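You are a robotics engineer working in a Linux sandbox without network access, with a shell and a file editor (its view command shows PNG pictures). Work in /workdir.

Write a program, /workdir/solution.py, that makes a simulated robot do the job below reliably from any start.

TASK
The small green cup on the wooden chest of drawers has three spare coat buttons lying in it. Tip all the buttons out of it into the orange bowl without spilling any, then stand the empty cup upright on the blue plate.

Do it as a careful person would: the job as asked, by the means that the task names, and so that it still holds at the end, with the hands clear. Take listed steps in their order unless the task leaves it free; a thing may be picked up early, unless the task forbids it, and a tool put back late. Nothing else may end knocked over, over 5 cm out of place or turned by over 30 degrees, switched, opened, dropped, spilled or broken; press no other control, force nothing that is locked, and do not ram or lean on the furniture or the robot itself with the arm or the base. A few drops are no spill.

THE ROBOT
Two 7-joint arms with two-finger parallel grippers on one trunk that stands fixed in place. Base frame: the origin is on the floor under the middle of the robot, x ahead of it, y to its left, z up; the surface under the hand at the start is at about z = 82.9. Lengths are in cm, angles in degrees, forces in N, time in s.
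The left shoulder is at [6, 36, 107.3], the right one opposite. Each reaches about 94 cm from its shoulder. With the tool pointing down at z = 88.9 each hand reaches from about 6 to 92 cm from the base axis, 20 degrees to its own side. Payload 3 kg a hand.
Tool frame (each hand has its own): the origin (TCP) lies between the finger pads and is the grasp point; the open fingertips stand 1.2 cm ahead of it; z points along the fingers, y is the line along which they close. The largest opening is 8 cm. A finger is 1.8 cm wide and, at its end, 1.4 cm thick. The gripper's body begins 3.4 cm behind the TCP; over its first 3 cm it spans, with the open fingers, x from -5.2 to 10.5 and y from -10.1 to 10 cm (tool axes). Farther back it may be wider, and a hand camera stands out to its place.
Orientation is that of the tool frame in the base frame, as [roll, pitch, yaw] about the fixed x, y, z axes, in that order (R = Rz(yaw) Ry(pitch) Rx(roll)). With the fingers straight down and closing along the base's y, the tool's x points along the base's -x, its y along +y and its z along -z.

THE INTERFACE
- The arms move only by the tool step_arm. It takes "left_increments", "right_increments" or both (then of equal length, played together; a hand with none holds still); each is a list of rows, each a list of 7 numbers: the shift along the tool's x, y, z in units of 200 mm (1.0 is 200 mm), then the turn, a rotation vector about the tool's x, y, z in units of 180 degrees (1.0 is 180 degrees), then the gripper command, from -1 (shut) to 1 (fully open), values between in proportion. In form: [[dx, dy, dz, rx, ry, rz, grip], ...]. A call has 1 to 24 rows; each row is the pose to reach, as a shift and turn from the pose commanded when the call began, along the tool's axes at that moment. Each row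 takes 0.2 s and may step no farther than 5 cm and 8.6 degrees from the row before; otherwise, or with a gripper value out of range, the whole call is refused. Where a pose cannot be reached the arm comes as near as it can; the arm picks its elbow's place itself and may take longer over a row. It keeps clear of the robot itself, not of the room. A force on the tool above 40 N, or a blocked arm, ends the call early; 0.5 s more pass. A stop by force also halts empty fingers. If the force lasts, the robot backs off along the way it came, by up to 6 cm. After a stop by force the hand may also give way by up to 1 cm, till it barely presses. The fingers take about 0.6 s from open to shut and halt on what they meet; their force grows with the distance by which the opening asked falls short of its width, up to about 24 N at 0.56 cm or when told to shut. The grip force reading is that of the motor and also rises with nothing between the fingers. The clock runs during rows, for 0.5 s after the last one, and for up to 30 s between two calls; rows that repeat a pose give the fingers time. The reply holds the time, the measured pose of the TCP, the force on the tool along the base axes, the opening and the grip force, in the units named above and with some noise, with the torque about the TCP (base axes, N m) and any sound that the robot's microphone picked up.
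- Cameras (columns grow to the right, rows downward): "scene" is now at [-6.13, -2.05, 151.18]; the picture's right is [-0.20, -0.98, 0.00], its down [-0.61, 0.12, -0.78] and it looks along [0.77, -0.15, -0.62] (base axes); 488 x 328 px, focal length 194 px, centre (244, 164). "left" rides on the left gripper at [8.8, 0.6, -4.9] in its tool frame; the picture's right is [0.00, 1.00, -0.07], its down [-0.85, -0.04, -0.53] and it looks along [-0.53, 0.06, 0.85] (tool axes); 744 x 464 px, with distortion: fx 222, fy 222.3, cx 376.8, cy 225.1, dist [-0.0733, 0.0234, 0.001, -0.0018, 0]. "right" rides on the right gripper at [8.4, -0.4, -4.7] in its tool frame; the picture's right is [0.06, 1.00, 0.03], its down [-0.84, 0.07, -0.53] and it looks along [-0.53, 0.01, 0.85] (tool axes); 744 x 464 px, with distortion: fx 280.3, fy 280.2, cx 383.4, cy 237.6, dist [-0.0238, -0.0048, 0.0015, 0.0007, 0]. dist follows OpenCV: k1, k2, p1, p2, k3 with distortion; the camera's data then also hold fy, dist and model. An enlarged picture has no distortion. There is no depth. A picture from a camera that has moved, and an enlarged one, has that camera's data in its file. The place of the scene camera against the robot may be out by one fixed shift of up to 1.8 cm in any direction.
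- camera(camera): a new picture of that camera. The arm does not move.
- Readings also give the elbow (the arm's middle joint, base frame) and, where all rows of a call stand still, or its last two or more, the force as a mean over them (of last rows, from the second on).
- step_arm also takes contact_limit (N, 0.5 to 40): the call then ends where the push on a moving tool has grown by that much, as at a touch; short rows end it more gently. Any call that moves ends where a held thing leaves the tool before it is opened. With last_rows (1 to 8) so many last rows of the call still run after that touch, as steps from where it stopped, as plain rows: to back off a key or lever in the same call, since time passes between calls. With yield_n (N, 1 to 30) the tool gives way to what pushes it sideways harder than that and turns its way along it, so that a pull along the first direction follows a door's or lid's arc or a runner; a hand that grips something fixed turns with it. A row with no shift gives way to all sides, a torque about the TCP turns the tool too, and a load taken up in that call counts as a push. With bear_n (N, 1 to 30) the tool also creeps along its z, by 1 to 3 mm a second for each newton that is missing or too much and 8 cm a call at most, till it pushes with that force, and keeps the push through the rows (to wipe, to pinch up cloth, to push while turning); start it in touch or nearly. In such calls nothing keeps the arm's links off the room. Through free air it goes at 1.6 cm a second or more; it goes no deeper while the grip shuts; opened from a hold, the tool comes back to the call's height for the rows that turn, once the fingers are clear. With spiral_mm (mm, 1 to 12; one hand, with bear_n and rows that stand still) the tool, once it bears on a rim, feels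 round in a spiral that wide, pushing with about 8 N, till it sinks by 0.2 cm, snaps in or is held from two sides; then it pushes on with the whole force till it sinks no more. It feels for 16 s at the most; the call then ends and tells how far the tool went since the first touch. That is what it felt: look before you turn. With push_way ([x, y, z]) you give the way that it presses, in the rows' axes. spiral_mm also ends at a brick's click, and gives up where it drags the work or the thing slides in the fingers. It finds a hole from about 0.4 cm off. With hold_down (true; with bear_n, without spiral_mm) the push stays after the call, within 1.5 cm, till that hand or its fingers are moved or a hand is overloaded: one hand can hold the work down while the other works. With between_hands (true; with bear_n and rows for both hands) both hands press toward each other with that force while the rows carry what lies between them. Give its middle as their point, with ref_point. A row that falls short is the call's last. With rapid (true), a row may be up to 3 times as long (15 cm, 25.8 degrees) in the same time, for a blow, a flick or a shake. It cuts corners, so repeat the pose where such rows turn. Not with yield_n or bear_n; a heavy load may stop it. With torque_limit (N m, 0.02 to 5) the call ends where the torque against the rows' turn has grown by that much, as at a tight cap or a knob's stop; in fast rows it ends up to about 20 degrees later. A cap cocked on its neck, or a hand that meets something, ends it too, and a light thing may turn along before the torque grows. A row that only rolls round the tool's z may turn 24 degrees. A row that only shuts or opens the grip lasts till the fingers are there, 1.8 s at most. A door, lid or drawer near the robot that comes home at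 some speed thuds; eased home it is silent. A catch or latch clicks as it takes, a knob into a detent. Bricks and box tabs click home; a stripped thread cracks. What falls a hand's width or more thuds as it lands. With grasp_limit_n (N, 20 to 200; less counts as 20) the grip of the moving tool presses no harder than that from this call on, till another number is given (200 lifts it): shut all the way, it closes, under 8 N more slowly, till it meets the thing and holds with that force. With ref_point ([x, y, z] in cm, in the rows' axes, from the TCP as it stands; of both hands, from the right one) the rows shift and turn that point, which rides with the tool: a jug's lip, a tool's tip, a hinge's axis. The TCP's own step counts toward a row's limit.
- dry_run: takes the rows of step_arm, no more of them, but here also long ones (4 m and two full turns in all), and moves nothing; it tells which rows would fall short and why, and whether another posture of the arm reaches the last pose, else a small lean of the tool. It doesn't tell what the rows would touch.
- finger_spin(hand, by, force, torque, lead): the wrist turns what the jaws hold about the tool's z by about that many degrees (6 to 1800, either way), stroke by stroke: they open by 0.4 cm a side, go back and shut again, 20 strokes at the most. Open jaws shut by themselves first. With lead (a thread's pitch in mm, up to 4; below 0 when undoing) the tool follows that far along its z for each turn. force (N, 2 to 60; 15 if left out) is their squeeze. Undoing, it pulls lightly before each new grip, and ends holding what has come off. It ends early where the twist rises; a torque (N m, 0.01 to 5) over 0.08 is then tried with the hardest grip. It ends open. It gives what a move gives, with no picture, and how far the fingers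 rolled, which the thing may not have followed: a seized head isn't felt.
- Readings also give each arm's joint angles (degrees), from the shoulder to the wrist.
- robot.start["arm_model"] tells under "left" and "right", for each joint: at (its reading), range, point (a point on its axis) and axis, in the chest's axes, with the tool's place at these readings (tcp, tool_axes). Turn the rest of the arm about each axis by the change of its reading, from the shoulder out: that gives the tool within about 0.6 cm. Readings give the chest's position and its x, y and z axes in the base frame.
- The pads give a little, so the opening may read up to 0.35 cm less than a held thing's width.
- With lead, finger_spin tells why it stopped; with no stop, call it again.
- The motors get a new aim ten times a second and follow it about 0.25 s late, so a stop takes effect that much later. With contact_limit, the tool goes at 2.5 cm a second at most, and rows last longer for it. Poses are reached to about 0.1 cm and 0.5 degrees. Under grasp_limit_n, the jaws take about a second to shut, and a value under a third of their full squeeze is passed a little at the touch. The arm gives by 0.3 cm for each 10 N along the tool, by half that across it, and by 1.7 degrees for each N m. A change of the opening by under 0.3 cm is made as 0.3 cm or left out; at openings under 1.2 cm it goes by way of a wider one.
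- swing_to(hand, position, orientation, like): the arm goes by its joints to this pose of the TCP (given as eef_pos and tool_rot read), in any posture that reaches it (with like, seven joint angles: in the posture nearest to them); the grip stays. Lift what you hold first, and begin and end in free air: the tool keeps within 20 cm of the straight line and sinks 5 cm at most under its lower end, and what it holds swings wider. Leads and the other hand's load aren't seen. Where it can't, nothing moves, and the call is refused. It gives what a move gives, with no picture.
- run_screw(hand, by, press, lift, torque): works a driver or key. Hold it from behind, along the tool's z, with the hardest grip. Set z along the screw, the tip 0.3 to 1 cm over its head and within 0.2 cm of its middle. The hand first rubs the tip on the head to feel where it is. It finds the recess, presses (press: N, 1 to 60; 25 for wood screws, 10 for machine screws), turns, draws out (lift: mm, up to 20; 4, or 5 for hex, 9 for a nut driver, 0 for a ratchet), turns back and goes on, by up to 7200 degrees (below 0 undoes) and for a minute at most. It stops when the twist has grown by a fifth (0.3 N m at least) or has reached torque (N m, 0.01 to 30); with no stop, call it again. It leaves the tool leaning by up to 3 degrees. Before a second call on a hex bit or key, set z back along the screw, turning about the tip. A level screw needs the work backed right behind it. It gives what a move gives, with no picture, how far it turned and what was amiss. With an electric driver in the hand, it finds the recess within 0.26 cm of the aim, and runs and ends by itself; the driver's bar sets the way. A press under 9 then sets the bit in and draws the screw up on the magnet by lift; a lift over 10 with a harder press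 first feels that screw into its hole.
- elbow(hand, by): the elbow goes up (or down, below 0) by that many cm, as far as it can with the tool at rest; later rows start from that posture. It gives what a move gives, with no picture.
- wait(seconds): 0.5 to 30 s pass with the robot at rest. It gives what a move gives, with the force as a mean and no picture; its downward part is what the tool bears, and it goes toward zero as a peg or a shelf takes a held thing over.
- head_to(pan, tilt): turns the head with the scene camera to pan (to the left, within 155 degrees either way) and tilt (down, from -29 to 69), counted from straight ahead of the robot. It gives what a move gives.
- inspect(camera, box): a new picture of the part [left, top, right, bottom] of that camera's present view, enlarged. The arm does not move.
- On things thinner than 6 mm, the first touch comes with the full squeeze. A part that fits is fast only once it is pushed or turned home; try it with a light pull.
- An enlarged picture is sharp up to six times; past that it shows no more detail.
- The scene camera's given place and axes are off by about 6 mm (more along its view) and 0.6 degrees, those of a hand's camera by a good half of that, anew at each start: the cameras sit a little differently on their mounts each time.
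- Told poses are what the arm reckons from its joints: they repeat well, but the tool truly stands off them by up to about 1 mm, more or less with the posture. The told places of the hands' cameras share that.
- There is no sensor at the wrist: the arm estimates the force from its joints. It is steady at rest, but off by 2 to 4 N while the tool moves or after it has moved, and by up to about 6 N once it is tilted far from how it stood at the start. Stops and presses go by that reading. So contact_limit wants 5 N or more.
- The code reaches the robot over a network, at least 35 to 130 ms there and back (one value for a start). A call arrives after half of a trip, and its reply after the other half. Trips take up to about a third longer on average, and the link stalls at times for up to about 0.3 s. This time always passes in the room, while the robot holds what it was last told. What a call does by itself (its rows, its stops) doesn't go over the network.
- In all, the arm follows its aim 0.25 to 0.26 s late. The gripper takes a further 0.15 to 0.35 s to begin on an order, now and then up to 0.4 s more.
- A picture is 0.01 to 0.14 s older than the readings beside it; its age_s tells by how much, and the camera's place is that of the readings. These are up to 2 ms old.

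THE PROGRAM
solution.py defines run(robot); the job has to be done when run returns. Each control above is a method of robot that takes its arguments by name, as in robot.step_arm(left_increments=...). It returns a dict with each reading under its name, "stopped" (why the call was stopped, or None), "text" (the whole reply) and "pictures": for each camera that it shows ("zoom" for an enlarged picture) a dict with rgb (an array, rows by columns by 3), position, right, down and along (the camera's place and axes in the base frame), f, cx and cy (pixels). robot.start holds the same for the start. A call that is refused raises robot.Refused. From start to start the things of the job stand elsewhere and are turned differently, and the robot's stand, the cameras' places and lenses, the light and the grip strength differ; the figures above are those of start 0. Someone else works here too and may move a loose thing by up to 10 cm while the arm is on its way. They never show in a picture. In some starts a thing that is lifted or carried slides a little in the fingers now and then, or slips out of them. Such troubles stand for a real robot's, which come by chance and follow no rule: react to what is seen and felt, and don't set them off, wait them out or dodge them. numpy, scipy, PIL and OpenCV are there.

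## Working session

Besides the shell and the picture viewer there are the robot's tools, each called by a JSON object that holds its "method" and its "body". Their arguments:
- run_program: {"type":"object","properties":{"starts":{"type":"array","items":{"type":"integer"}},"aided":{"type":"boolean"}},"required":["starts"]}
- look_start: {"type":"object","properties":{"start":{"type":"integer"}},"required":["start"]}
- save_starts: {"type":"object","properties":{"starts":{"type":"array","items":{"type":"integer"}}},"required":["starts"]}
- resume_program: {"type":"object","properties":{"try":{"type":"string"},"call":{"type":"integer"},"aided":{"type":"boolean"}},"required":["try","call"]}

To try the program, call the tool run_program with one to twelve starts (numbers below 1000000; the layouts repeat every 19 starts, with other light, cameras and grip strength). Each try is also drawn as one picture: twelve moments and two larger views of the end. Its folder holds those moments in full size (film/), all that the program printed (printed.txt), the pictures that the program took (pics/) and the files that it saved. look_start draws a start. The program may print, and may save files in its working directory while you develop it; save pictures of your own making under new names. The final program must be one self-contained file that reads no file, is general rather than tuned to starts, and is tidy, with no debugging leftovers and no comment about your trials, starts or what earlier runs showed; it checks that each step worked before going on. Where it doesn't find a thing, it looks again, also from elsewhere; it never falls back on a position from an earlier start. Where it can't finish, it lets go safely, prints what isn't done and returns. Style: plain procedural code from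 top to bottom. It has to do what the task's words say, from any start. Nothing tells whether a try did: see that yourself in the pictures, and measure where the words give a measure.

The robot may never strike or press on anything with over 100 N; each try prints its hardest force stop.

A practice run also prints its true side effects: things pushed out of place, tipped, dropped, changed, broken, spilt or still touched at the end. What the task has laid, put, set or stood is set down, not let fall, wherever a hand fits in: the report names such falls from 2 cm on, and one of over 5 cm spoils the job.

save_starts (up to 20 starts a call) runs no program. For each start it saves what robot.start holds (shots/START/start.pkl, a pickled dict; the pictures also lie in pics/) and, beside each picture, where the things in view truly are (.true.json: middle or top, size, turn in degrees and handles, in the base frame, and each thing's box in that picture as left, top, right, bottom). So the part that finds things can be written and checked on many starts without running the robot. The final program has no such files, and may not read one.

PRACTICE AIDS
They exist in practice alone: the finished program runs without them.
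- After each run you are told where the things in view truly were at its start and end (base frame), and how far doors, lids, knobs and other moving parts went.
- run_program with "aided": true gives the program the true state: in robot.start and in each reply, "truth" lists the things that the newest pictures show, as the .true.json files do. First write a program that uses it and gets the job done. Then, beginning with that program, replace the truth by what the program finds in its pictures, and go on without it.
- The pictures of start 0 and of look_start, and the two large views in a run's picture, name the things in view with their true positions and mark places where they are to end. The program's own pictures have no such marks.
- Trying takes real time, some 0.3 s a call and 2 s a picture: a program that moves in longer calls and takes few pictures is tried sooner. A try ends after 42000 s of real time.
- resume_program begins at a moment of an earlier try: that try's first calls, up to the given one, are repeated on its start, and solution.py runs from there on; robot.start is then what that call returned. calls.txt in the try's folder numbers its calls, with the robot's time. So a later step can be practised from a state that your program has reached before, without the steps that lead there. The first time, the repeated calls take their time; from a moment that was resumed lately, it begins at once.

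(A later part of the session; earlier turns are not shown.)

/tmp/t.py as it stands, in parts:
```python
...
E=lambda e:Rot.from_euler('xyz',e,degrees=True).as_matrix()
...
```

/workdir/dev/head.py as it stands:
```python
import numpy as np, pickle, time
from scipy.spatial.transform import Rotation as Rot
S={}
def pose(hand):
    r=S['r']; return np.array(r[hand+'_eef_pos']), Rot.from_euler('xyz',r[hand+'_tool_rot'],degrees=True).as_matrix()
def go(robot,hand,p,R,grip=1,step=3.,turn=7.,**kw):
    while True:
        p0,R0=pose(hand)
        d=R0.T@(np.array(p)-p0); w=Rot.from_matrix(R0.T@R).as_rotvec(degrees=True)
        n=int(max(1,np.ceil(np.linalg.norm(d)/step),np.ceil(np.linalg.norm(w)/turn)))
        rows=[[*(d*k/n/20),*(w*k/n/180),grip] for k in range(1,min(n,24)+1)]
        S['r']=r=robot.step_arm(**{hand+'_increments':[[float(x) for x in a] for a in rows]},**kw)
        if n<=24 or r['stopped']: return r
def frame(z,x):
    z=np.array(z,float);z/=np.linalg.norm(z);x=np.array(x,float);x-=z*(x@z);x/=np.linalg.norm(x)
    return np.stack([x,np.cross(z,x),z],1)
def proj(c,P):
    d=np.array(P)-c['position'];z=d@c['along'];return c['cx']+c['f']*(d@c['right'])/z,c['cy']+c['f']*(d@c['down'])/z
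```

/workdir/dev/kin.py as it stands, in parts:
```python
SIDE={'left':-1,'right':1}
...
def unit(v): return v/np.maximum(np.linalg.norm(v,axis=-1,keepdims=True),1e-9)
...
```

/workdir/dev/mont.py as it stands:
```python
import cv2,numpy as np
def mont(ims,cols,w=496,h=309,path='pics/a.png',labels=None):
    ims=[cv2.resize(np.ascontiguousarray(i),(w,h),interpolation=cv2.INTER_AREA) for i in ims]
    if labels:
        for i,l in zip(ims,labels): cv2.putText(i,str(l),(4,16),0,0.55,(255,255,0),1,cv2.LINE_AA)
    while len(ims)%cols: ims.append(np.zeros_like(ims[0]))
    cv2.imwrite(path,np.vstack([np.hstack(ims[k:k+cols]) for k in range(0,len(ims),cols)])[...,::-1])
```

{"method": "run_program", "body": {"starts": [11,12,13,14,15,16,17,18], "aided": true}}

```text
start 11: the program ran to its end; ended at 13 s after 11 calls; force stops 0; side effects: none; picture: runs/008_start11/film.png
truly, at the start (base frame, cm): cup middle [69.0, 14.8, 85.4], turned 79.0 degrees; muesli bowl middle [92.7, -3.9, 85.2], turned -40.0 degrees; coat button middle [68.6, 13.0, 84.0], turned 59.0 degrees; side plate middle [70.6, -30.3, 83.3], turned -45.0 degrees; hand cream bottle middle [71.3, 25.0, 87.4], turned -133.0 degrees
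truly, at the end (base frame, cm): cup middle [69.0, 14.8, 85.4], turned 79.0 degrees; muesli bowl middle [92.7, -3.9, 85.2], turned -40.0 degrees; coat button middle [68.6, 13.0, 84.0], turned 59.0 degrees; side plate middle [70.6, -30.3, 83.3], turned -45.0 degrees; hand cream bottle middle [71.3, 25.0, 87.4], turned -133.0 degrees; earphone case middle [72.8, 33.4, 84.2], turned 179.0 degrees; cordless phone middle [101.8, 19.6, 96.6], turned -92.0 degrees

start 12: the program ran to its end; ended at 12 s after 11 calls; force stops 0; side effects: none; picture: runs/008_start12/film.png
truly, at the start (base frame, cm): cup middle [75.9, 4.2, 85.3], turned 106.0 degrees; muesli bowl middle [91.6, -17.2, 85.1], turned 174.0 degrees; coat button middle [76.5, 2.4, 83.9], turned 86.0 degrees; side plate middle [61.8, -24.7, 83.1], turned 81.0 degrees; hand cream bottle middle [75.6, 18.8, 87.2], turned 120.0 degrees; hall table lamp middle [74.4, -64.4, 114.6], turned -164.0 degrees; earphone case middle [68.1, 29.1, 83.0], turned 110.0 degrees
truly, at the end (base frame, cm): cup middle [75.9, 4.2, 85.3], turned 106.0 degrees; muesli bowl middle [91.6, -17.2, 85.1], turned 174.0 degrees; coat button middle [76.5, 2.4, 83.9], turned 86.0 degrees; side plate middle [61.8, -24.7, 83.1], turned 81.0 degrees; hand cream bottle middle [75.6, 18.8, 87.2], turned 120.0 degrees; cordless phone middle [95.9, 12.7, 96.6], turned -95.0 degrees; phone charger plug middle [101.9, -1.9, 92.5], turned -95.0 degrees; phone charger middle [96.7, 12.6, 90.0], turned -95.0 degrees; earphone case middle [68.1, 29.1, 83.0], turned 110.0 degrees; phone charger cord middle [99.8, 0.7, 84.1]; travel adapter middle [90.3, 25.0, 83.2], turned -168.0 degrees; hall table lamp middle [74.4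, -64.4, 114.6], turned -164.0 degrees

start 13: the program ran to its end; ended at 8 s after 10 calls; force stops 0; side effects: none; picture: runs/008_start13/film.png
truly, at the start (base frame, cm): cup middle [81.0, 31.7, 85.5], turned -34.0 degrees; muesli bowl middle [70.7, 3.3, 85.3], turned 138.0 degrees; coat button middle [79.4, 32.8, 84.1], turned -54.0 degrees; side plate middle [84.2, -18.2, 83.4], turned -154.0 degrees; hand cream bottle middle [62.6, 31.9, 87.0], turned 132.0 degrees; cordless phone middle [93.4, 27.8, 96.9], turned -88.0 degrees; earphone case middle [60.9, 39.5, 83.2], turned 160.0 degrees
truly, at the end (base frame, cm): cup middle [81.0, 31.7, 85.5], turned -34.0 degrees; muesli bowl middle [70.7, 3.3, 85.3], turned 138.0 degrees; coat button middle [79.4, 32.8, 84.1], turned -54.0 degrees; side plate middle [84.2, -18.2, 83.4], turned -154.0 degrees; cordless phone middle [93.4, 27.8, 96.9], turned -88.0 degrees; phone charger middle [94.2, 27.8, 90.3], turned -88.0 degrees; hand cream bottle middle [62.6, 31.9, 87.0], turned 132.0 degrees; travel adapter middle [92.8, 41.4, 83.3], turned 179.0 degrees; earphone case middle [60.9, 39.5, 83.2], turned 160.0 degrees; phone charger plug middle [101.2, 14.0, 92.8], turned -88.0 degrees; phone charger cord middle [98.7, 16.3, 84.4]

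start 14: the program ran to its end; ended at 12 s after 11 calls; force stops 0; side effects: none; picture: runs/008_start14/film.png
truly, at the start (base frame, cm): cup middle [68.4, 16.4, 85.0], turned 80.0 degrees; muesli bowl middle [87.6, -5.5, 84.8], turned -130.0 degrees; coat button middle [68.0, 14.6, 83.6], turned 60.0 degrees; side plate middle [70.1, -22.6, 82.8], turned -162.0 degrees
truly, at the end (base frame, cm): cup middle [68.4, 16.4, 85.0], turned 80.0 degrees; muesli bowl middle [87.6, -5.5, 84.8], turned -130.0 degrees; coat button middle [68.0, 14.6, 83.6], turned 60.0 degrees; side plate middle [70.1, -22.6, 82.8], turned -162.0 degrees; hand cream bottle middle [81.1, 24.0, 86.5], turned 151.0 degrees; earphone case middle [70.4, 33.4, 83.7], turned 141.0 degrees; cordless phone middle [102.1, 19.5, 95.3], turned -94.0 degrees

start 15: the program ran to its end; ended at 7 s after 10 calls; force stops 0; side effects: none; picture: runs/008_start15/film.png
truly, at the start (base frame, cm): cup middle [81.2, 19.5, 85.5], turned 20.0 degrees; muesli bowl middle [77.8, 6.0, 85.3], turned -180.0 degrees; coat button middle [79.5, 18.8, 84.1], turned 0.0 degrees; side plate middle [89.6, -20.0, 83.4], turned 42.0 degrees; hand cream bottle middle [75.4, 35.1, 87.7], turned 151.0 degrees
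truly, at the end (base frame, cm): cup middle [81.2, 19.5, 85.5], turned 20.0 degrees; muesli bowl middle [77.8, 6.0, 85.3], turned -180.0 degrees; coat button middle [79.5, 18.8, 84.1], turned 0.0 degrees; side plate middle [89.6, -20.0, 83.4], turned 42.0 degrees; cordless phone middle [98.9, 30.8, 96.4], turned -87.0 degrees; hand cream bottle middle [75.4, 35.1, 87.7], turned 151.0 degrees; phone charger middle [99.6, 30.8, 90.3], turned -87.0 degrees; phone charger plug middle [107.0, 17.2, 92.8], turned -87.0 degrees; earphone case middle [68.9, 40.7, 83.2], turned 114.0 degrees; travel adapter middle [88.4, 43.3, 83.4], turned 173.0 degrees; phone charger cord middle [104.5, 19.5, 84.4]

start 16: the program ran to its end; ended at 8 s after 10 calls; force stops 0; side effects: none; picture: runs/008_start16/film.png
truly, at the start (base frame, cm): cup middle [85.9, 36.0, 85.2], turned 117.0 degrees; muesli bowl middle [78.1, 11.1, 85.0], turned -131.0 degrees; side plate middle [87.0, -24.6, 83.1], turned -21.0 degrees; hand cream bottle middle [74.5, 27.4, 86.9], turned 140.0 degrees; earphone case middle [71.3, 42.4, 85.4], turned 110.0 degrees
truly, at the end (base frame, cm): cup middle [85.9, 36.0, 85.2], turned 117.0 degrees; muesli bowl middle [78.1, 11.1, 85.0], turned -131.0 degrees; coat button middle [86.7, 34.3, 83.8], turned 97.0 degrees; side plate middle [87.0, -24.6, 83.1], turned -21.0 degrees; cordless phone middle [101.1, 25.5, 96.0], turned -92.0 degrees; earphone case middle [71.3, 42.4, 85.4], turned 110.0 degrees; hand cream bottle middle [74.5, 27.4, 86.9], turned 140.0 degrees; travel adapter middle [99.3, 36.3, 83.1], turned -158.0 degrees; phone charger middle [101.8, 25.5, 90.0], turned -92.0 degrees; phone charger plug middle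 [107.8, 11.2, 92.5], turned -92.0 degrees

start 17: the program ran to its end; ended at 9 s after 10 calls; force stops 0; side effects: none; picture: runs/008_start17/film.png
truly, at the start (base frame, cm): cup middle [72.6, 30.3, 85.1], turned 168.0 degrees; muesli bowl middle [72.5, 7.3, 84.9], turned 62.0 degrees; coat button middle [74.4, 29.9, 83.7], turned 148.0 degrees; side plate middle [72.9, -15.9, 82.9], turned -147.0 degrees; hand cream bottle middle [75.4, 37.9, 87.1], turned 141.0 degrees
truly, at the end (base frame, cm): cup middle [72.6, 30.3, 85.1], turned 168.0 degrees; muesli bowl middle [72.5, 7.3, 84.9], turned 62.0 degrees; coat button middle [74.4, 29.9, 83.7], turned 148.0 degrees; side plate middle [72.9, -15.9, 82.9], turned -147.0 degrees; hand cream bottle middle [75.4, 37.9, 87.1], turned 141.0 degrees; cordless phone middle [96.0, 34.4, 96.2], turned -85.0 degrees; earphone case middle [63.0, 44.7, 82.8], turned -148.0 degrees; phone charger middle [96.8, 34.5, 89.8], turned -85.0 degrees; travel adapter middle [96.0, 47.3, 82.9], turned 134.0 degrees; phone charger plug middle [104.6, 21.1, 92.3], turned -85.0 degrees; phone charger cord middle [102.0, 23.3, 84.0]

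start 18: the program ran to its end; ended at 11 s after 10 calls; force stops 0; side effects: none; picture: runs/008_start18/film.png
truly, at the start (base frame, cm): cup middle [75.0, 19.6, 86.0], turned 103.0 degrees; muesli bowl middle [84.2, 3.1, 85.8], turned -160.0 degrees; side plate middle [77.4, -22.8, 83.9], turned 107.0 degrees; hand cream bottle middle [66.2, 30.0, 87.9], turned 161.0 degrees; earphone case middle [60.8, 36.2, 84.8], turned 180.0 degrees
truly, at the end (base frame, cm): cup middle [75.0, 19.6, 86.0], turned 103.0 degrees; muesli bowl middle [84.2, 3.1, 85.8], turned -160.0 degrees; coat button middle [75.4, 17.8, 84.6], turned 83.0 degrees; side plate middle [77.4, -22.8, 83.9], turned 107.0 degrees; cordless phone middle [93.6, 27.2, 96.3], turned -93.0 degrees; hand cream bottle middle [66.2, 30.0, 87.9], turned 161.0 degrees; phone charger plug middle [100.1, 12.8, 93.3], turned -93.0 degrees; phone charger middle [94.3, 27.2, 90.8], turned -93.0 degrees; phone charger cord middle [97.9, 15.4, 84.9]; hall table lamp middle [79.0, -51.7, 115.3], turned -158.0 degrees; earphone case middle [60.8, 36.2, 84.8], turned 180.0 degrees; travel adapter middle [90.6, 38.8, 83.8], turned 151.0 degrees
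```

```bash
cd /workdir; cat > dev/data.py <<'E'
import pickle,glob,re,numpy as np
def load():
    D={}
    for f in sorted(glob.glob('/workdir/runs/00[678]_start*/survey.pkl')):
        n=int(re.search(r'start(\d+)',f).group(1)); o=pickle.load(open(f,'rb')); T={}
        for r in o.values():
            for t in r['truth']: T[t['name']]=t
        c=T['cup']; a=np.radians(c['yaw']); z0=c['foot_top_z'][0]
        o['T']=T; o['z0']=z0; o['hand']=list(o['cup']['pictures'])[0]
        o['true']={'cup':np.array([*T['coat button']['centre'][:2],z0]),'bowl':np.array([*T['muesli bowl']['centre'][:2],z0]),'plate':np.array([*T['side plate']['centre'][:2],z0])}
        D[n]=o
    return dict(sorted(D.items()))
def pic(r): return list(r['pictures'].values())[0]
E
python3 -c "
import sys;sys.path.insert(0,'dev')
from mont import *; from data import *
D=load()
mont([pic(o['cup'])['rgb'] for o in D.values()][:20],4,labels=list(D))"
```

```text
(no output)
```

View /workdir/pics/a.png

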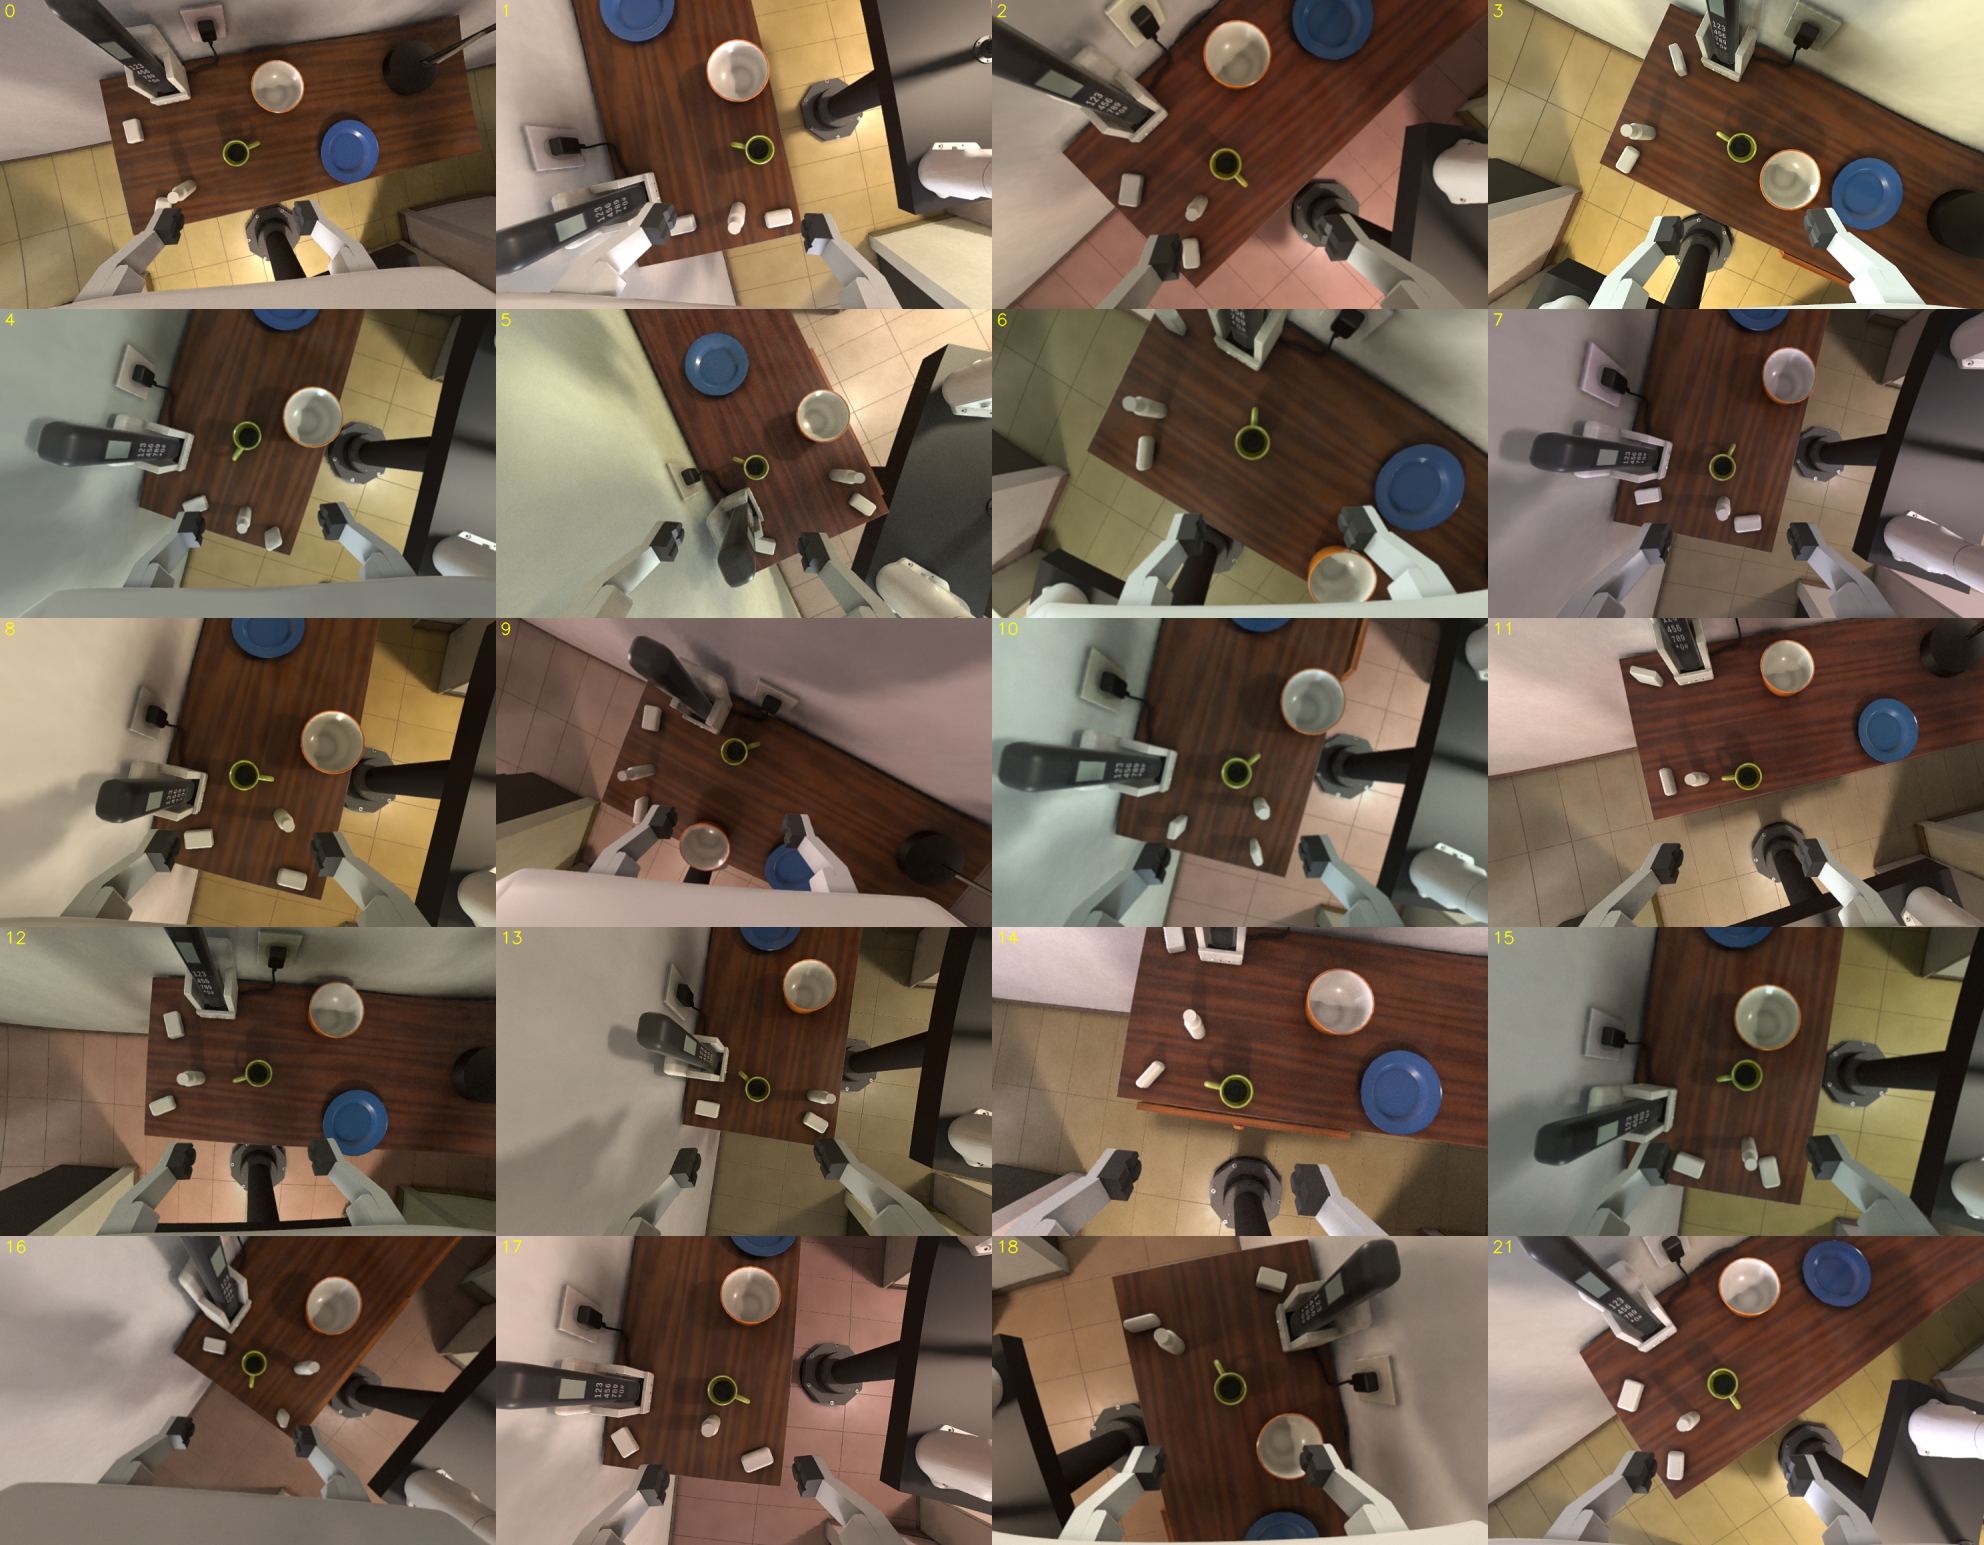

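```bash
cd /workdir; cat > dev/see.py <<'E'
import cv2
from scipy import ndimage
from scipy.optimize import least_squares
from scipy.spatial import ConvexHull
SIZE={'cup':(3.1,6.5),'bowl':(6.5,6.1),'plate':(9.5,2.1)}
RINGS={'cup':[(0.9,0),(1,0.05),(1,1)],'bowl':[(1,1)],'plate':[(1,1)]}
def axes_of(p): return np.stack([p['right'],p['down'],p['along']],1)
def lens_of(p): return np.array([[p['f'],0,p['cx']],[0,p.get('fy',p['f']),p['cy']],[0,0,1]]),np.array(p.get('dist',np.zeros(5)),float)
def project(p,P):
    v=(P-p['position'])@axes_of(p); x,y=np.moveaxis(v[...,:2]/np.maximum(v[...,2:],1e-3),-1,0)
    K,(k1,k2,p1,p2,k3)=lens_of(p); rr=np.minimum(x*x+y*y,3.0); g=1+rr*(k1+rr*(k2+rr*k3))
    far=np.sqrt(np.maximum((x*x+y*y)/3,1)); x=x/far; y=y/far
    return np.stack([K[0,0]*far*(x*g+2*p1*x*y+p2*(rr+2*x*x))+K[0,2],K[1,1]*far*(y*g+p1*(rr+2*y*y)+2*p2*x*y)+K[1,2]],-1)-0.5
def slopes(p,uv): return cv2.undistortPoints(np.asarray(uv,float).reshape(-1,1,2)+0.5,*lens_of(p))[:,0]
def on_level(p,s,z):
    d=np.c_[s,np.ones(len(s))]@axes_of(p).T; return p['position']+d*((z-p['position'][2])/np.minimum(d[:,2:],-1e-3))
def white_of(p):
    px=p['rgb'][::3,::3].reshape(-1,3).astype(float); px=px[px.max(1)<250]; low=px.min(1)
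    w=np.median(unit(px[low>=np.percentile(low,80)]),0); return w/w.mean()
def tones(p):
    l=np.log(cv2.GaussianBlur(p['rgb'].astype(np.float32),(0,0),0.8)/p['white']+6)
    return l[...,0]-l[...,1],l[...,1]-l[...,2],l[...,2]
def likeness(p,name):
    red,yellow,light=tones(p)
    if name=='cup': return yellow-2*abs(red+0.03)
    if name=='plate': return -red-yellow
    return np.minimum(light-np.percentile(light,20), 1.0-abs(red+yellow)*1.5)
def ring_points(name,foot,radius,height,R=np.eye(3)):
    t=np.linspace(0,2*np.pi,60,endpoint=False)
    return foot+np.concatenate([np.c_[a*radius*np.cos(t),a*radius*np.sin(t),0*t+b*height] for a,b in RINGS[name]])@R.T
def find(p,name,z0,levels=(0.2,0.35,0.5,0.65)):
    like=likeness(p,name); best=(0,None,None,None); r,h=SIZE[name]; mid=h*(RINGS[name][0][1]+1)/2
    for level in levels:
        for c in cv2.findContours((like>level).astype(np.uint8),cv2.RETR_LIST,cv2.CHAIN_APPROX_NONE)[0]:
            if cv2.contourArea(c,True)>-60: continue
            s=slopes(p,c); flat=on_level(p,s,z0+mid)[:,:2].astype(np.float32); m=cv2.moments(flat)
            if not 0.4<m['m00']/(np.pi*r*r)<8: continue
            foot=np.array([m['m10']/m['m00'],m['m01']/m['m00'],z0])
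            a=np.zeros(like.shape,np.uint8); b=a.copy(); cv2.fillPoly(a,[c],1)
            cv2.fillConvexPoly(b,cv2.convexHull(np.round(np.clip(project(p,ring_points(name,foot,r,h)),-3e3,3e3)).astype(np.int32)),1)
            iou=(a&b).sum()/(a|b).sum()
            if iou>best[0]: best=(iou,foot,s,level)
    return best
def misfit(p,s,pts,err=np.zeros(6)):
    v=((pts-p['position'])@axes_of(p)-err[:3])@Rot.from_rotvec(err[3:],degrees=True).as_matrix()
    e=ConvexHull(v[:,:2]/v[:,2:]).equations
    return (s@e[:,:2].T+e[:,2]).max(1)*v[:,2].mean()
E
cat dev/head.py dev/kin.py dev/see.py > dev/lib.py; cat > dev/t1.py <<'E'
from lib import *; from data import *
np.set_printoptions(precision=2,suppress=True,linewidth=200)
D=load()
for n,o in D.items():
    ps=list(o['start']['pictures'].values())+[pic(o['muesli bowl']),pic(o['cup'])]
    line=f'{n:2d}'
    for name in SIZE:
        line+=' | '
        for p in ps:
            p['white']=white_of(p); iou,f,s,l=find(p,name,o['z0'])
            e=np.linalg.norm(f-o['true'][name]) if iou else 99
            line+=f'{int(iou*100):2d}/{e:.1f} ' if e<6 else f'{int(iou*100):2d}/XXX '
    print(line)
E
cd dev; time python3 t1.py
```

```text
 0 | 89/0.8 80/1.2 72/0.5 82/0.4 83/0.6  | 85/1.0 95/0.9 93/0.6 97/0.2 97/0.4  | 94/1.8 96/0.9 96/1.3 83/1.1 95/0.8 
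 1 | 83/1.6 84/1.5 78/0.7 72/0.6 81/0.1  | 93/1.2 96/0.4 98/0.5 97/0.2 98/0.2  | 90/2.5 98/0.1 96/1.4 98/0.6 69/4.1 
 2 | 85/1.4 75/0.7 85/0.5 70/1.4 81/0.6  | 76/XXX 93/0.6 89/0.8 96/0.4 98/0.4  | 89/0.3 98/0.4  0/XXX 97/0.6 83/2.4 
 3 | 78/2.0 80/1.6 80/0.6 79/1.2 82/0.2  | 93/2.0 96/0.5 98/0.2 97/0.2 98/0.3  | 87/2.9 98/0.3 97/0.8 97/0.6 96/0.8 
 4 | 79/3.9 85/1.7 78/0.3 76/0.2 76/0.7  | 95/2.5 95/0.4 97/0.5 97/0.6 98/0.7  | 98/1.6 97/0.4 95/1.6 98/0.2  0/XXX 
 5 | 88/0.7 81/1.5 84/0.9 72/1.2 86/0.2  | 96/1.1 96/0.4 97/0.3 96/0.2 98/0.3  | 95/1.8 97/0.4 97/0.1 98/0.1 98/0.1 
 6 | 90/0.8 85/1.2 83/0.8 63/1.7 86/0.3  | 93/0.6 96/0.2 98/0.5 98/0.3 44/XXX  | 89/1.2 97/0.4 96/1.3 74/3.2 97/0.7 
 7 | 80/0.6 86/0.6 78/0.9 82/0.6 86/0.1  | 96/0.8 95/0.7 97/0.5 97/0.3 98/0.4  | 93/0.9 97/0.8 98/0.5 97/0.6  0/XXX 
 8 | 87/1.8 80/0.7 83/0.2 83/0.4 82/0.6  | 97/1.3 95/0.6 97/0.4 97/0.4 98/0.6  | 93/1.0 96/1.0 96/1.3 97/0.6 71/3.2 
 9 | 79/3.1 75/1.4 86/1.3 73/1.1 83/0.2  | 96/2.2 97/0.3 98/0.6 95/0.6 88/0.6  | 97/2.1 99/0.0 95/0.6 93/1.6 57/3.4 
10 | 84/2.0 86/1.7 81/1.2 84/0.8 83/0.2  | 93/1.8 96/0.4 98/0.7 96/0.4 98/0.5  | 86/1.2 97/0.2 97/0.4 98/0.5  0/XXX 
11 | 78/2.8 84/1.0 74/0.9 74/1.2 84/0.4  | 86/1.7 97/0.3 97/0.6 97/0.1 98/0.1  | 95/1.8 97/0.2 98/0.3 97/0.7 98/0.9 
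12 | 81/3.0 80/0.5 81/0.7 80/1.1 85/0.4  | 73/XXX 55/XXX 68/XXX 97/0.3 98/0.2  | 97/1.7 96/0.8 97/0.6 75/1.4 94/0.2 
13 | 84/3.8 81/0.6 80/0.5 77/0.9 84/0.3  | 96/2.4 95/0.7 98/0.3 97/0.2 98/0.8  | 90/1.5 95/0.6 95/0.7 98/0.3  0/XXX 
14 | 78/0.6 85/0.4 75/0.7 81/0.7 86/0.2  | 95/0.3 69/1.8 98/0.4 97/0.1 98/0.2  | 93/0.8 95/0.4 97/1.1 80/1.2 98/0.1 
15 | 86/2.2 80/1.8 80/0.8 70/1.1 87/0.3  | 93/1.8 97/0.1 97/0.5 97/0.2 98/0.3  | 88/0.9 97/0.3 97/1.3 96/0.9  0/XXX 
16 | 72/1.2 82/1.8 76/0.3 72/0.5 82/0.4  | 97/0.9 95/0.4 98/0.4 97/0.5 98/0.5  | 90/1.6 98/0.4 97/0.9 68/3.8  0/XXX 
17 | 88/1.9 67/1.1 84/0.8 67/1.2 83/0.5  | 95/1.4 96/0.2 98/0.4 97/0.2 98/0.3  | 89/1.4 97/0.2 96/1.1 95/0.6  0/XXX 
18 | 82/2.3 78/1.0 76/0.3 79/0.8 85/0.4  | 57/XXX 97/0.6 98/0.9 96/0.5 71/XXX  | 87/3.7 97/0.3 94/1.2 67/2.6  0/XXX 
21 | 89/1.0 76/0.4 86/0.5 72/1.1 88/0.2  | 55/XXX 97/0.2 63/XXX 97/0.1 98/0.1  | 89/2.3 97/0.2 96/1.3 97/0.4 98/0.6 
24 | 87/1.8 71/1.2 79/0.8 72/0.4 79/0.2  | 94/1.8 79/2.4 98/1.0 97/0.1 98/0.5  | 85/1.4 96/0.3 94/1.5 95/1.1 94/1.3 
real	0m6.979s
user	0m5.776s
sys	0m1.295s
```

```bash
cd /workdir; cat > dev/t2.py <<'E'
from lib import *; from data import *; from mont import *
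np.set_printoptions(precision=2,suppress=True,linewidth=200)
D=load(); ims=[]; E={'cup':[],'bowl':[]}
for n,o in D.items():
    line=f'{n:2d}'
    for name,key in [('cup','cup'),('bowl','muesli bowl')]:
        V=[]
        for view in ['muesli bowl','cup']:
            p=pic(o[view+'/'+key]); p['white']=white_of(pic(o[view]))
            iou,f,s,l=find(p,name,o['z0'],levels=(0.2,0.35) if name=='cup' else (0.2,0.35,0.5))
            if iou>0.6: V.append((p,s[::3])); f0=f
            if name=='cup' and view!='cup':
                im=p['rgb'].copy(); m=(likeness(p,name)>0.3).astype(np.uint8); cv2.drawContours(im,cv2.findContours(m,cv2.RETR_LIST,1)[0],-1,(255,0,255),2); ims.append(im)
        def res(x): return np.concatenate([misfit(p,s,ring_points(name,x[:3],x[3],x[4])) for p,s in V]+[[0.05*(x[4]-SIZE[name][1])]])
        x=np.r_[f0,SIZE[name]]
        for sc in (0.3,0.05): x=least_squares(res,x,loss='cauchy',f_scale=sc).x
        e=np.r_[x[:3]-o['true'][name],x[3:]]; 
        if len(V)==2:E[name].append(e)
        line+=f' | {len(V)} {e} inl {(abs(res(x))<0.15).mean():.2f}'
    print(line)
for k in E: print(k,np.mean(E[k],0),np.std(E[k],0))
mont(ims[:20],5,372,232)
E
cd dev; time python3 t2.py
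```

```text
 0 | 2 [-0.03 -0.23  0.45  3.21  5.52] inl 0.65 | 2 [-0.06 -0.15 -0.79  6.59  6.1 ] inl 0.98
 1 | 2 [-0.18  0.28 -1.08  2.92  7.21] inl 0.58 | 2 [-0.15  0.01 -0.34  6.64  6.1 ] inl 0.94
 2 | 2 [0.26 0.26 2.75 3.16 3.62] inl 0.45 | 2 [ 0.39  0.17 -0.05  6.62  6.1 ] inl 0.95
 3 | 2 [-0.13  0.19  4.9   3.21  1.24] inl 0.75 | 2 [-0.08  0.21 -0.23  6.6   6.1 ] inl 1.00
 4 | 2 [ 0.1  -0.74 -0.63  3.32  5.89] inl 0.45 | 2 [ 0.07 -0.83 -0.85  6.66  6.1 ] inl 0.66
 5 | 2 [-0.02  0.15  0.4   2.9   6.65] inl 0.61 | 2 [-0.02  0.22  0.53  6.56  6.1 ] inl 0.98
 6 | 2 [ 0.37 -0.1  -0.29  2.94  6.74] inl 0.48 | 1 [ 0.97  5.23 36.38 -0.    6.1 ] inl 1.00
 7 | 2 [0.01 0.14 0.39 3.17 6.05] inl 0.60 | 2 [ 0.11  0.22 -0.26  6.57  6.1 ] inl 0.97
 8 | 2 [-0.42 -0.14  0.08  3.08  6.5 ] inl 0.41 | 2 [-0.1  -0.51  0.05  6.62  6.1 ] inl 0.71
 9 | 2 [-0.19  0.09  0.24  2.95  6.59] inl 0.45 | 2 [ 0.57  0.21 -0.02  6.41  6.1 ] inl 0.68
10 | 2 [0.4  0.23 0.29 3.16 6.11] inl 0.66 | 2 [ 0.28  0.14 -0.56  6.62  6.1 ] inl 0.94
11 | 2 [0.02 0.3  0.68 3.19 6.  ] inl 0.60 | 2 [ 0.    0.09 -0.25  6.62  6.1 ] inl 1.00
12 | 2 [-0.38 -0.07  3.11  3.15  3.34] inl 0.64 | 2 [-0.31  0.08 -0.09  6.57  6.1 ] inl 0.98
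13 | 2 [-0.02 -0.24  0.83  3.14  6.11] inl 0.64 | 2 [-0.29 -0.1   0.57  6.56  6.1 ] inl 1.00
14 | 2 [ 0.12 -0.06  0.6   3.22  5.94] inl 0.67 | 2 [ 0.05 -0.12 -0.01  6.57  6.1 ] inl 1.00
15 | 2 [-0.09  0.19  2.84  3.18  3.5 ] inl 0.60 | 2 [-0.08  0.15 -0.37  6.57  6.1 ] inl 0.99
16 | 2 [ 0.46 -0.22  0.03  3.25  5.95] inl 0.62 | 2 [ 0.29 -0.45 -0.69  6.66  6.1 ] inl 0.95
17 | 2 [-0.18 -0.06  0.79  3.22  5.45] inl 0.58 | 2 [-0.23 -0.04 -0.39  6.59  6.1 ] inl 0.95
18 | 2 [0.08 0.41 0.4  3.26 4.88] inl 0.60 | 1 [-0.07  0.01 35.9  -0.    6.1 ] inl 1.00
21 | 2 [ 0.06 -0.    0.43  3.19  5.86] inl 0.62 | 2 [ 0.08 -0.02 -0.32  6.6   6.1 ] inl 0.97
24 | 2 [-0.16  0.03 -0.47  3.19  6.07] inl 0.66 | 2 [-0.11  0.07 -0.84  6.62  6.1 ] inl 0.96
cup [0.   0.02 0.8  3.14 5.49] [0.23 0.25 1.4  0.12 1.4 ]
bowl [ 0.02 -0.03 -0.26  6.59  6.1 ] [0.22 0.28 0.39 0.05 0.  ]
real	0m4.447s
user	0m3.983s
sys	0m0.615s
```

View /workdir/pics/a.png

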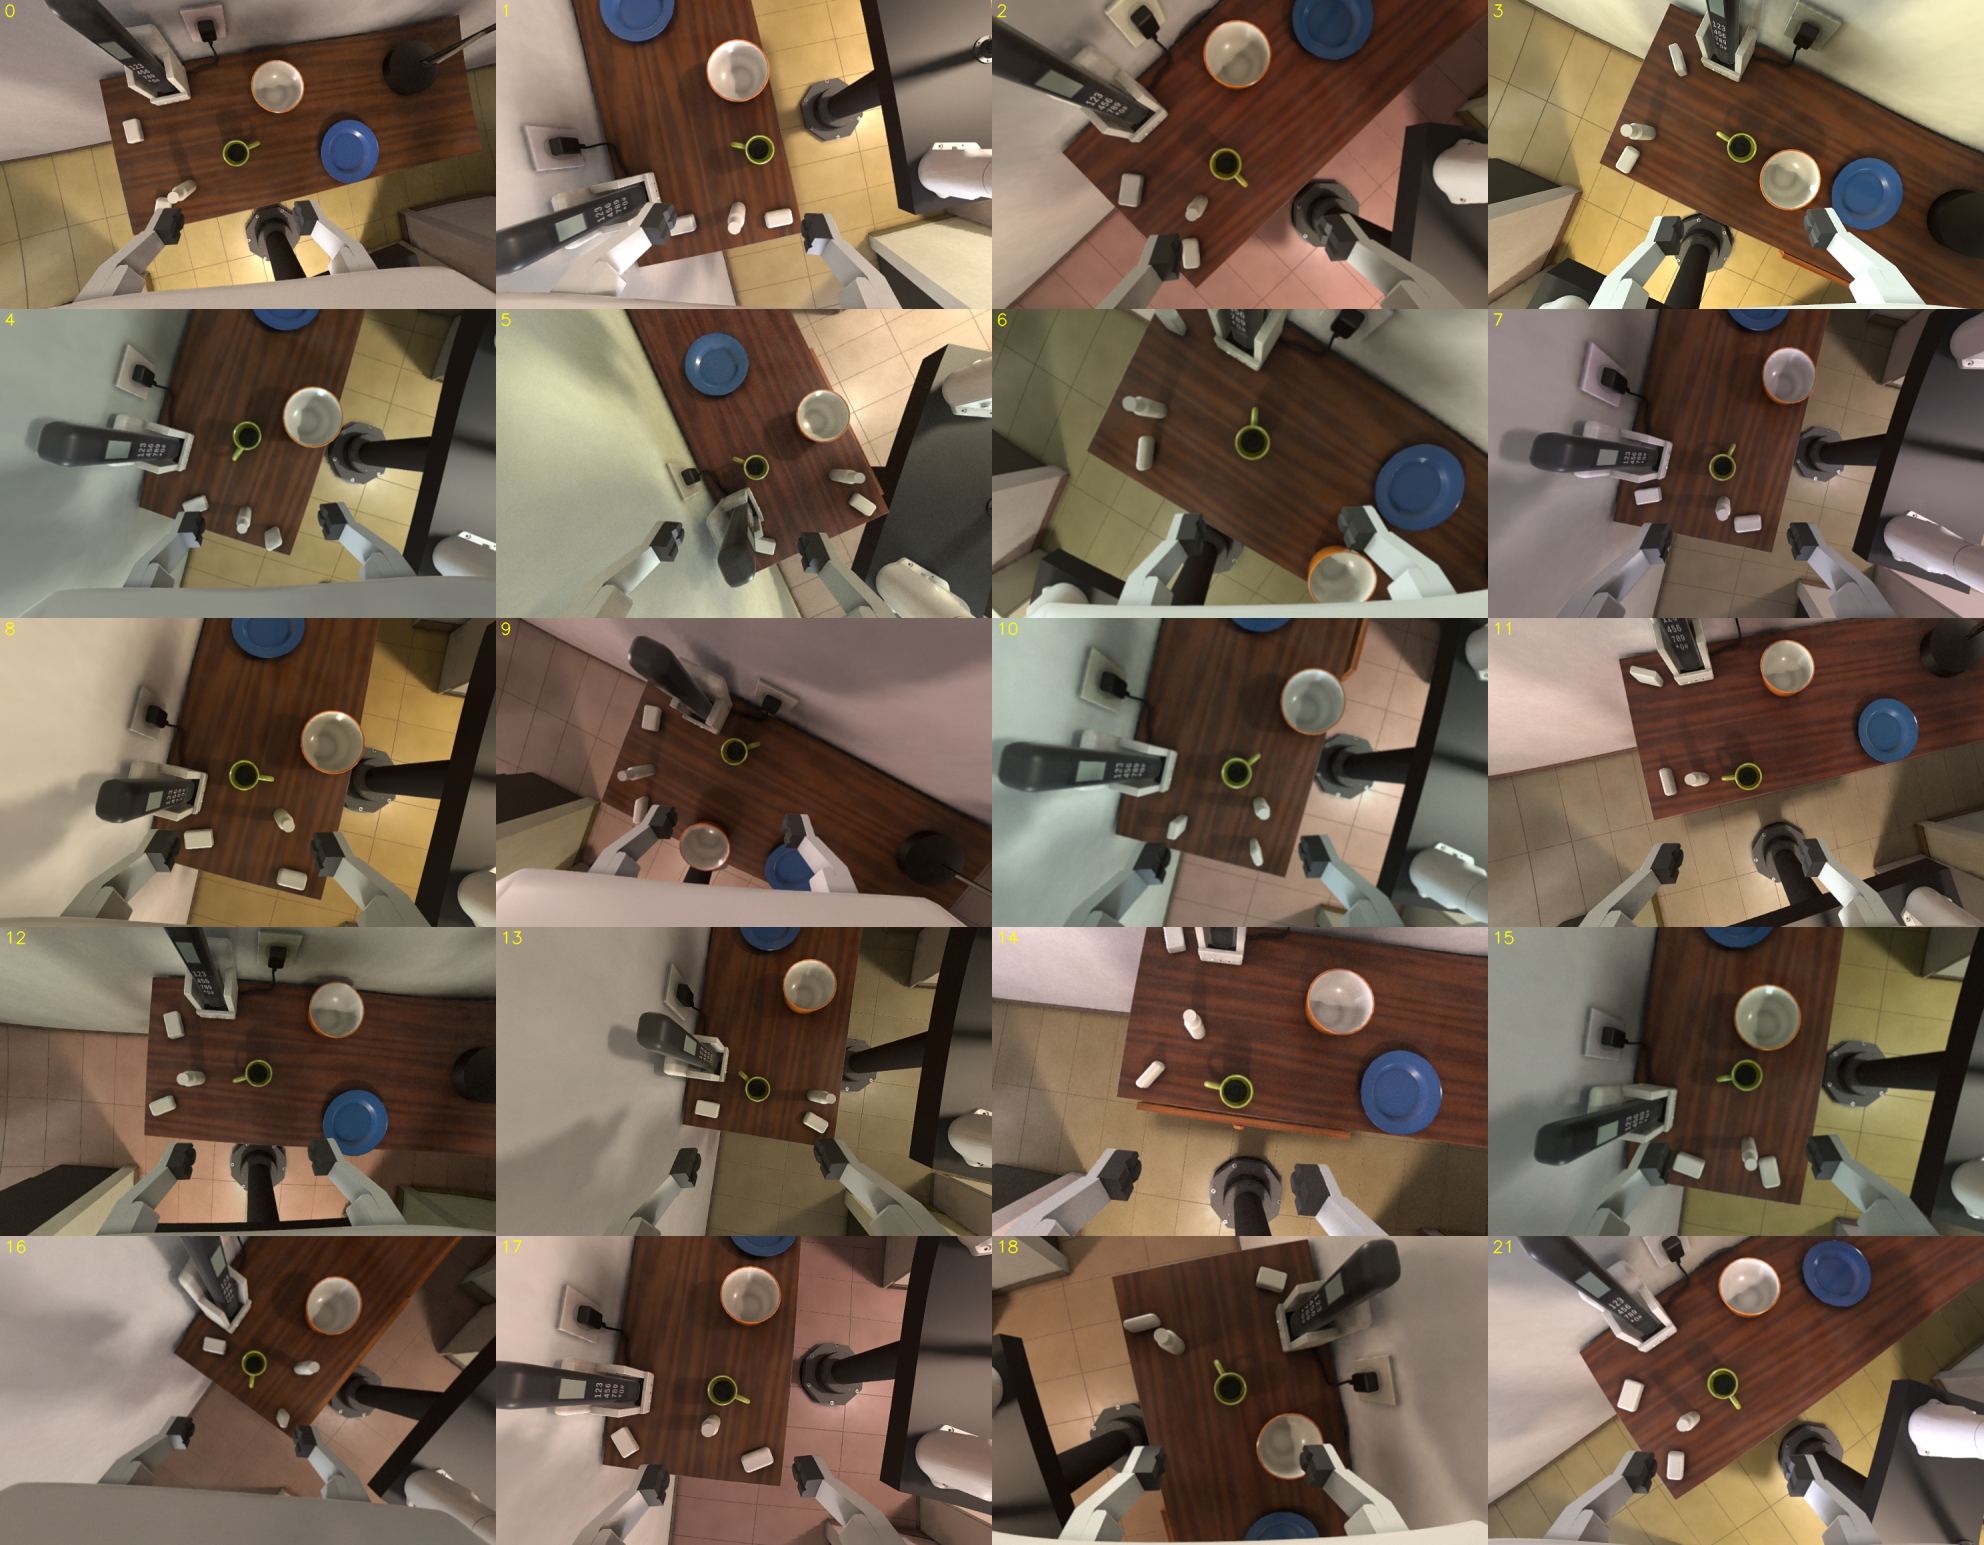

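```bash
cd /workdir; sed -i "s#path='pics/a.png'#path='/workdir/pics/a.png'#" dev/mont.py; sed -i 's/mont(ims\[:20\],5,372,232)/mont(ims[:20],5,300,187)/' dev/t2.py; cd dev; python3 t2.py >/dev/null
```

```text
(no output)
```

View /workdir/pics/a.png

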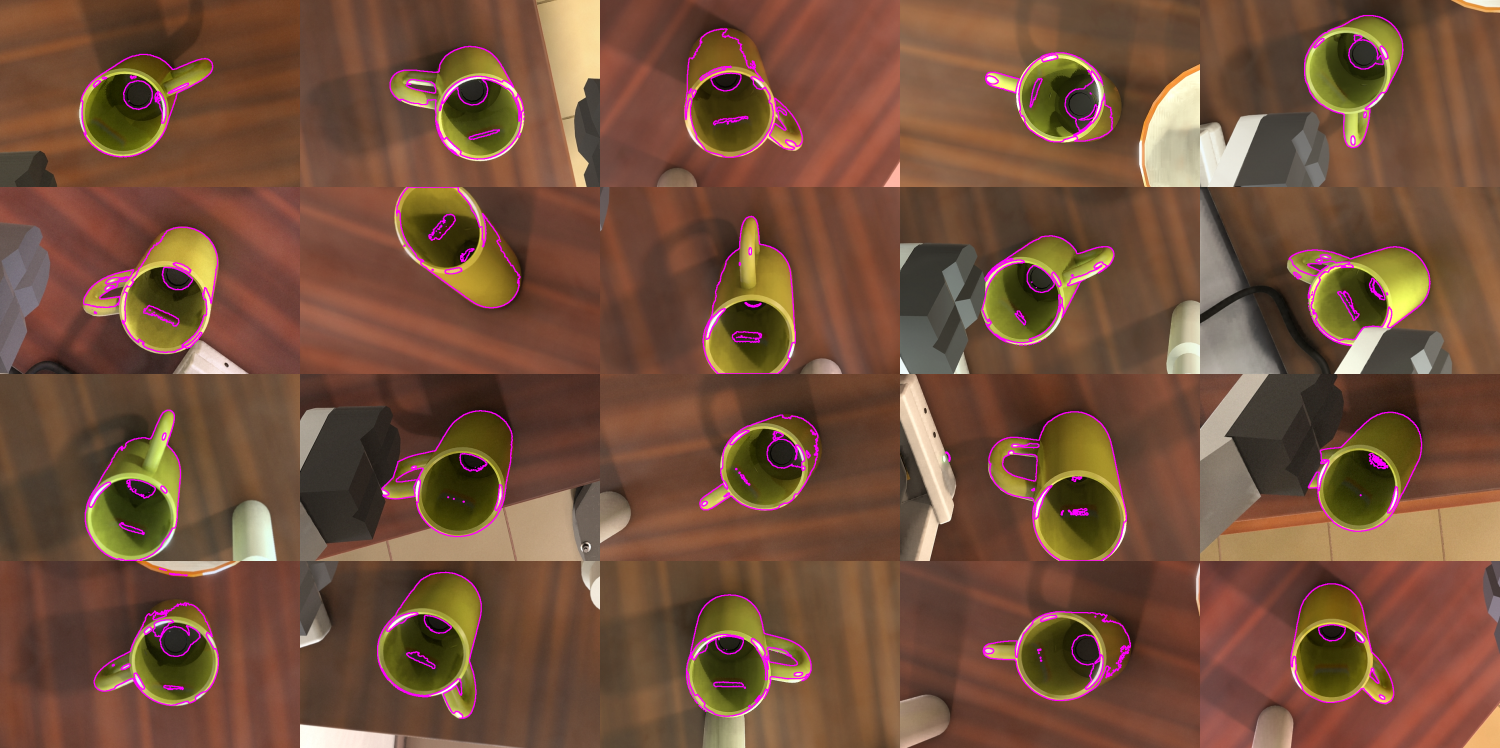

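```bash
cd /workdir; cat > dev/map.py <<'E'
def sample(p,image,P):
    uv=np.round(project(p,P)).astype(int); h,w=image.shape[:2]
    seen=(uv[...,0]>=0)&(uv[...,0]<w)&(uv[...,1]>=0)&(uv[...,1]<h)
    return image[np.clip(uv[...,1],0,h-1),np.clip(uv[...,0],0,w-1)],seen
def wood_mask(p,spots):
    t=np.dstack(tones(p)); v,seen=sample(p,t,spots); v=v[seen&(v[:,0]>0.15)]
    red,yellow,light=np.median(v,0)
    m=(t[...,0]>0.5*red)&(t[...,2]<light+0.6)&(t[...,1]<yellow+0.4)
    return cv2.erode(cv2.medianBlur(m.astype(np.uint8),3),np.ones((3,3)))>0,(red,yellow,light)
E
cat dev/head.py dev/kin.py dev/see.py dev/map.py > dev/lib.py; cat > dev/t3.py <<'E'
from lib import *; from data import *; from mont import *
np.set_printoptions(precision=2,suppress=True,linewidth=200)
D=load(); ims=[];lab=[]
for n in [0,2,6,9,10,16,17,18]:
    o=D[n]
    ps=[o['start']['pictures'][h] for h in SIDE]+[pic(o['muesli bowl']),pic(o['cup'])]
    spots=np.concatenate([ring_points('bowl',o['true'][k],SIZE[k][0]+d,0) for k in SIZE for d in (2,4,6)])
    for p in ps:
        p['white']=white_of(p); m,ref=wood_mask(p,spots); im=p['rgb'].copy(); im[m]=im[m]*0.6+[0,90,0]; ims.append(im); lab.append(f'{n} {np.array(ref)}')
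mont(ims,4,372,232,labels=lab)
E
cd dev; time python3 t3.py
```

```text
real	0m1.267s
user	0m1.153s
sys	0m0.294s
```

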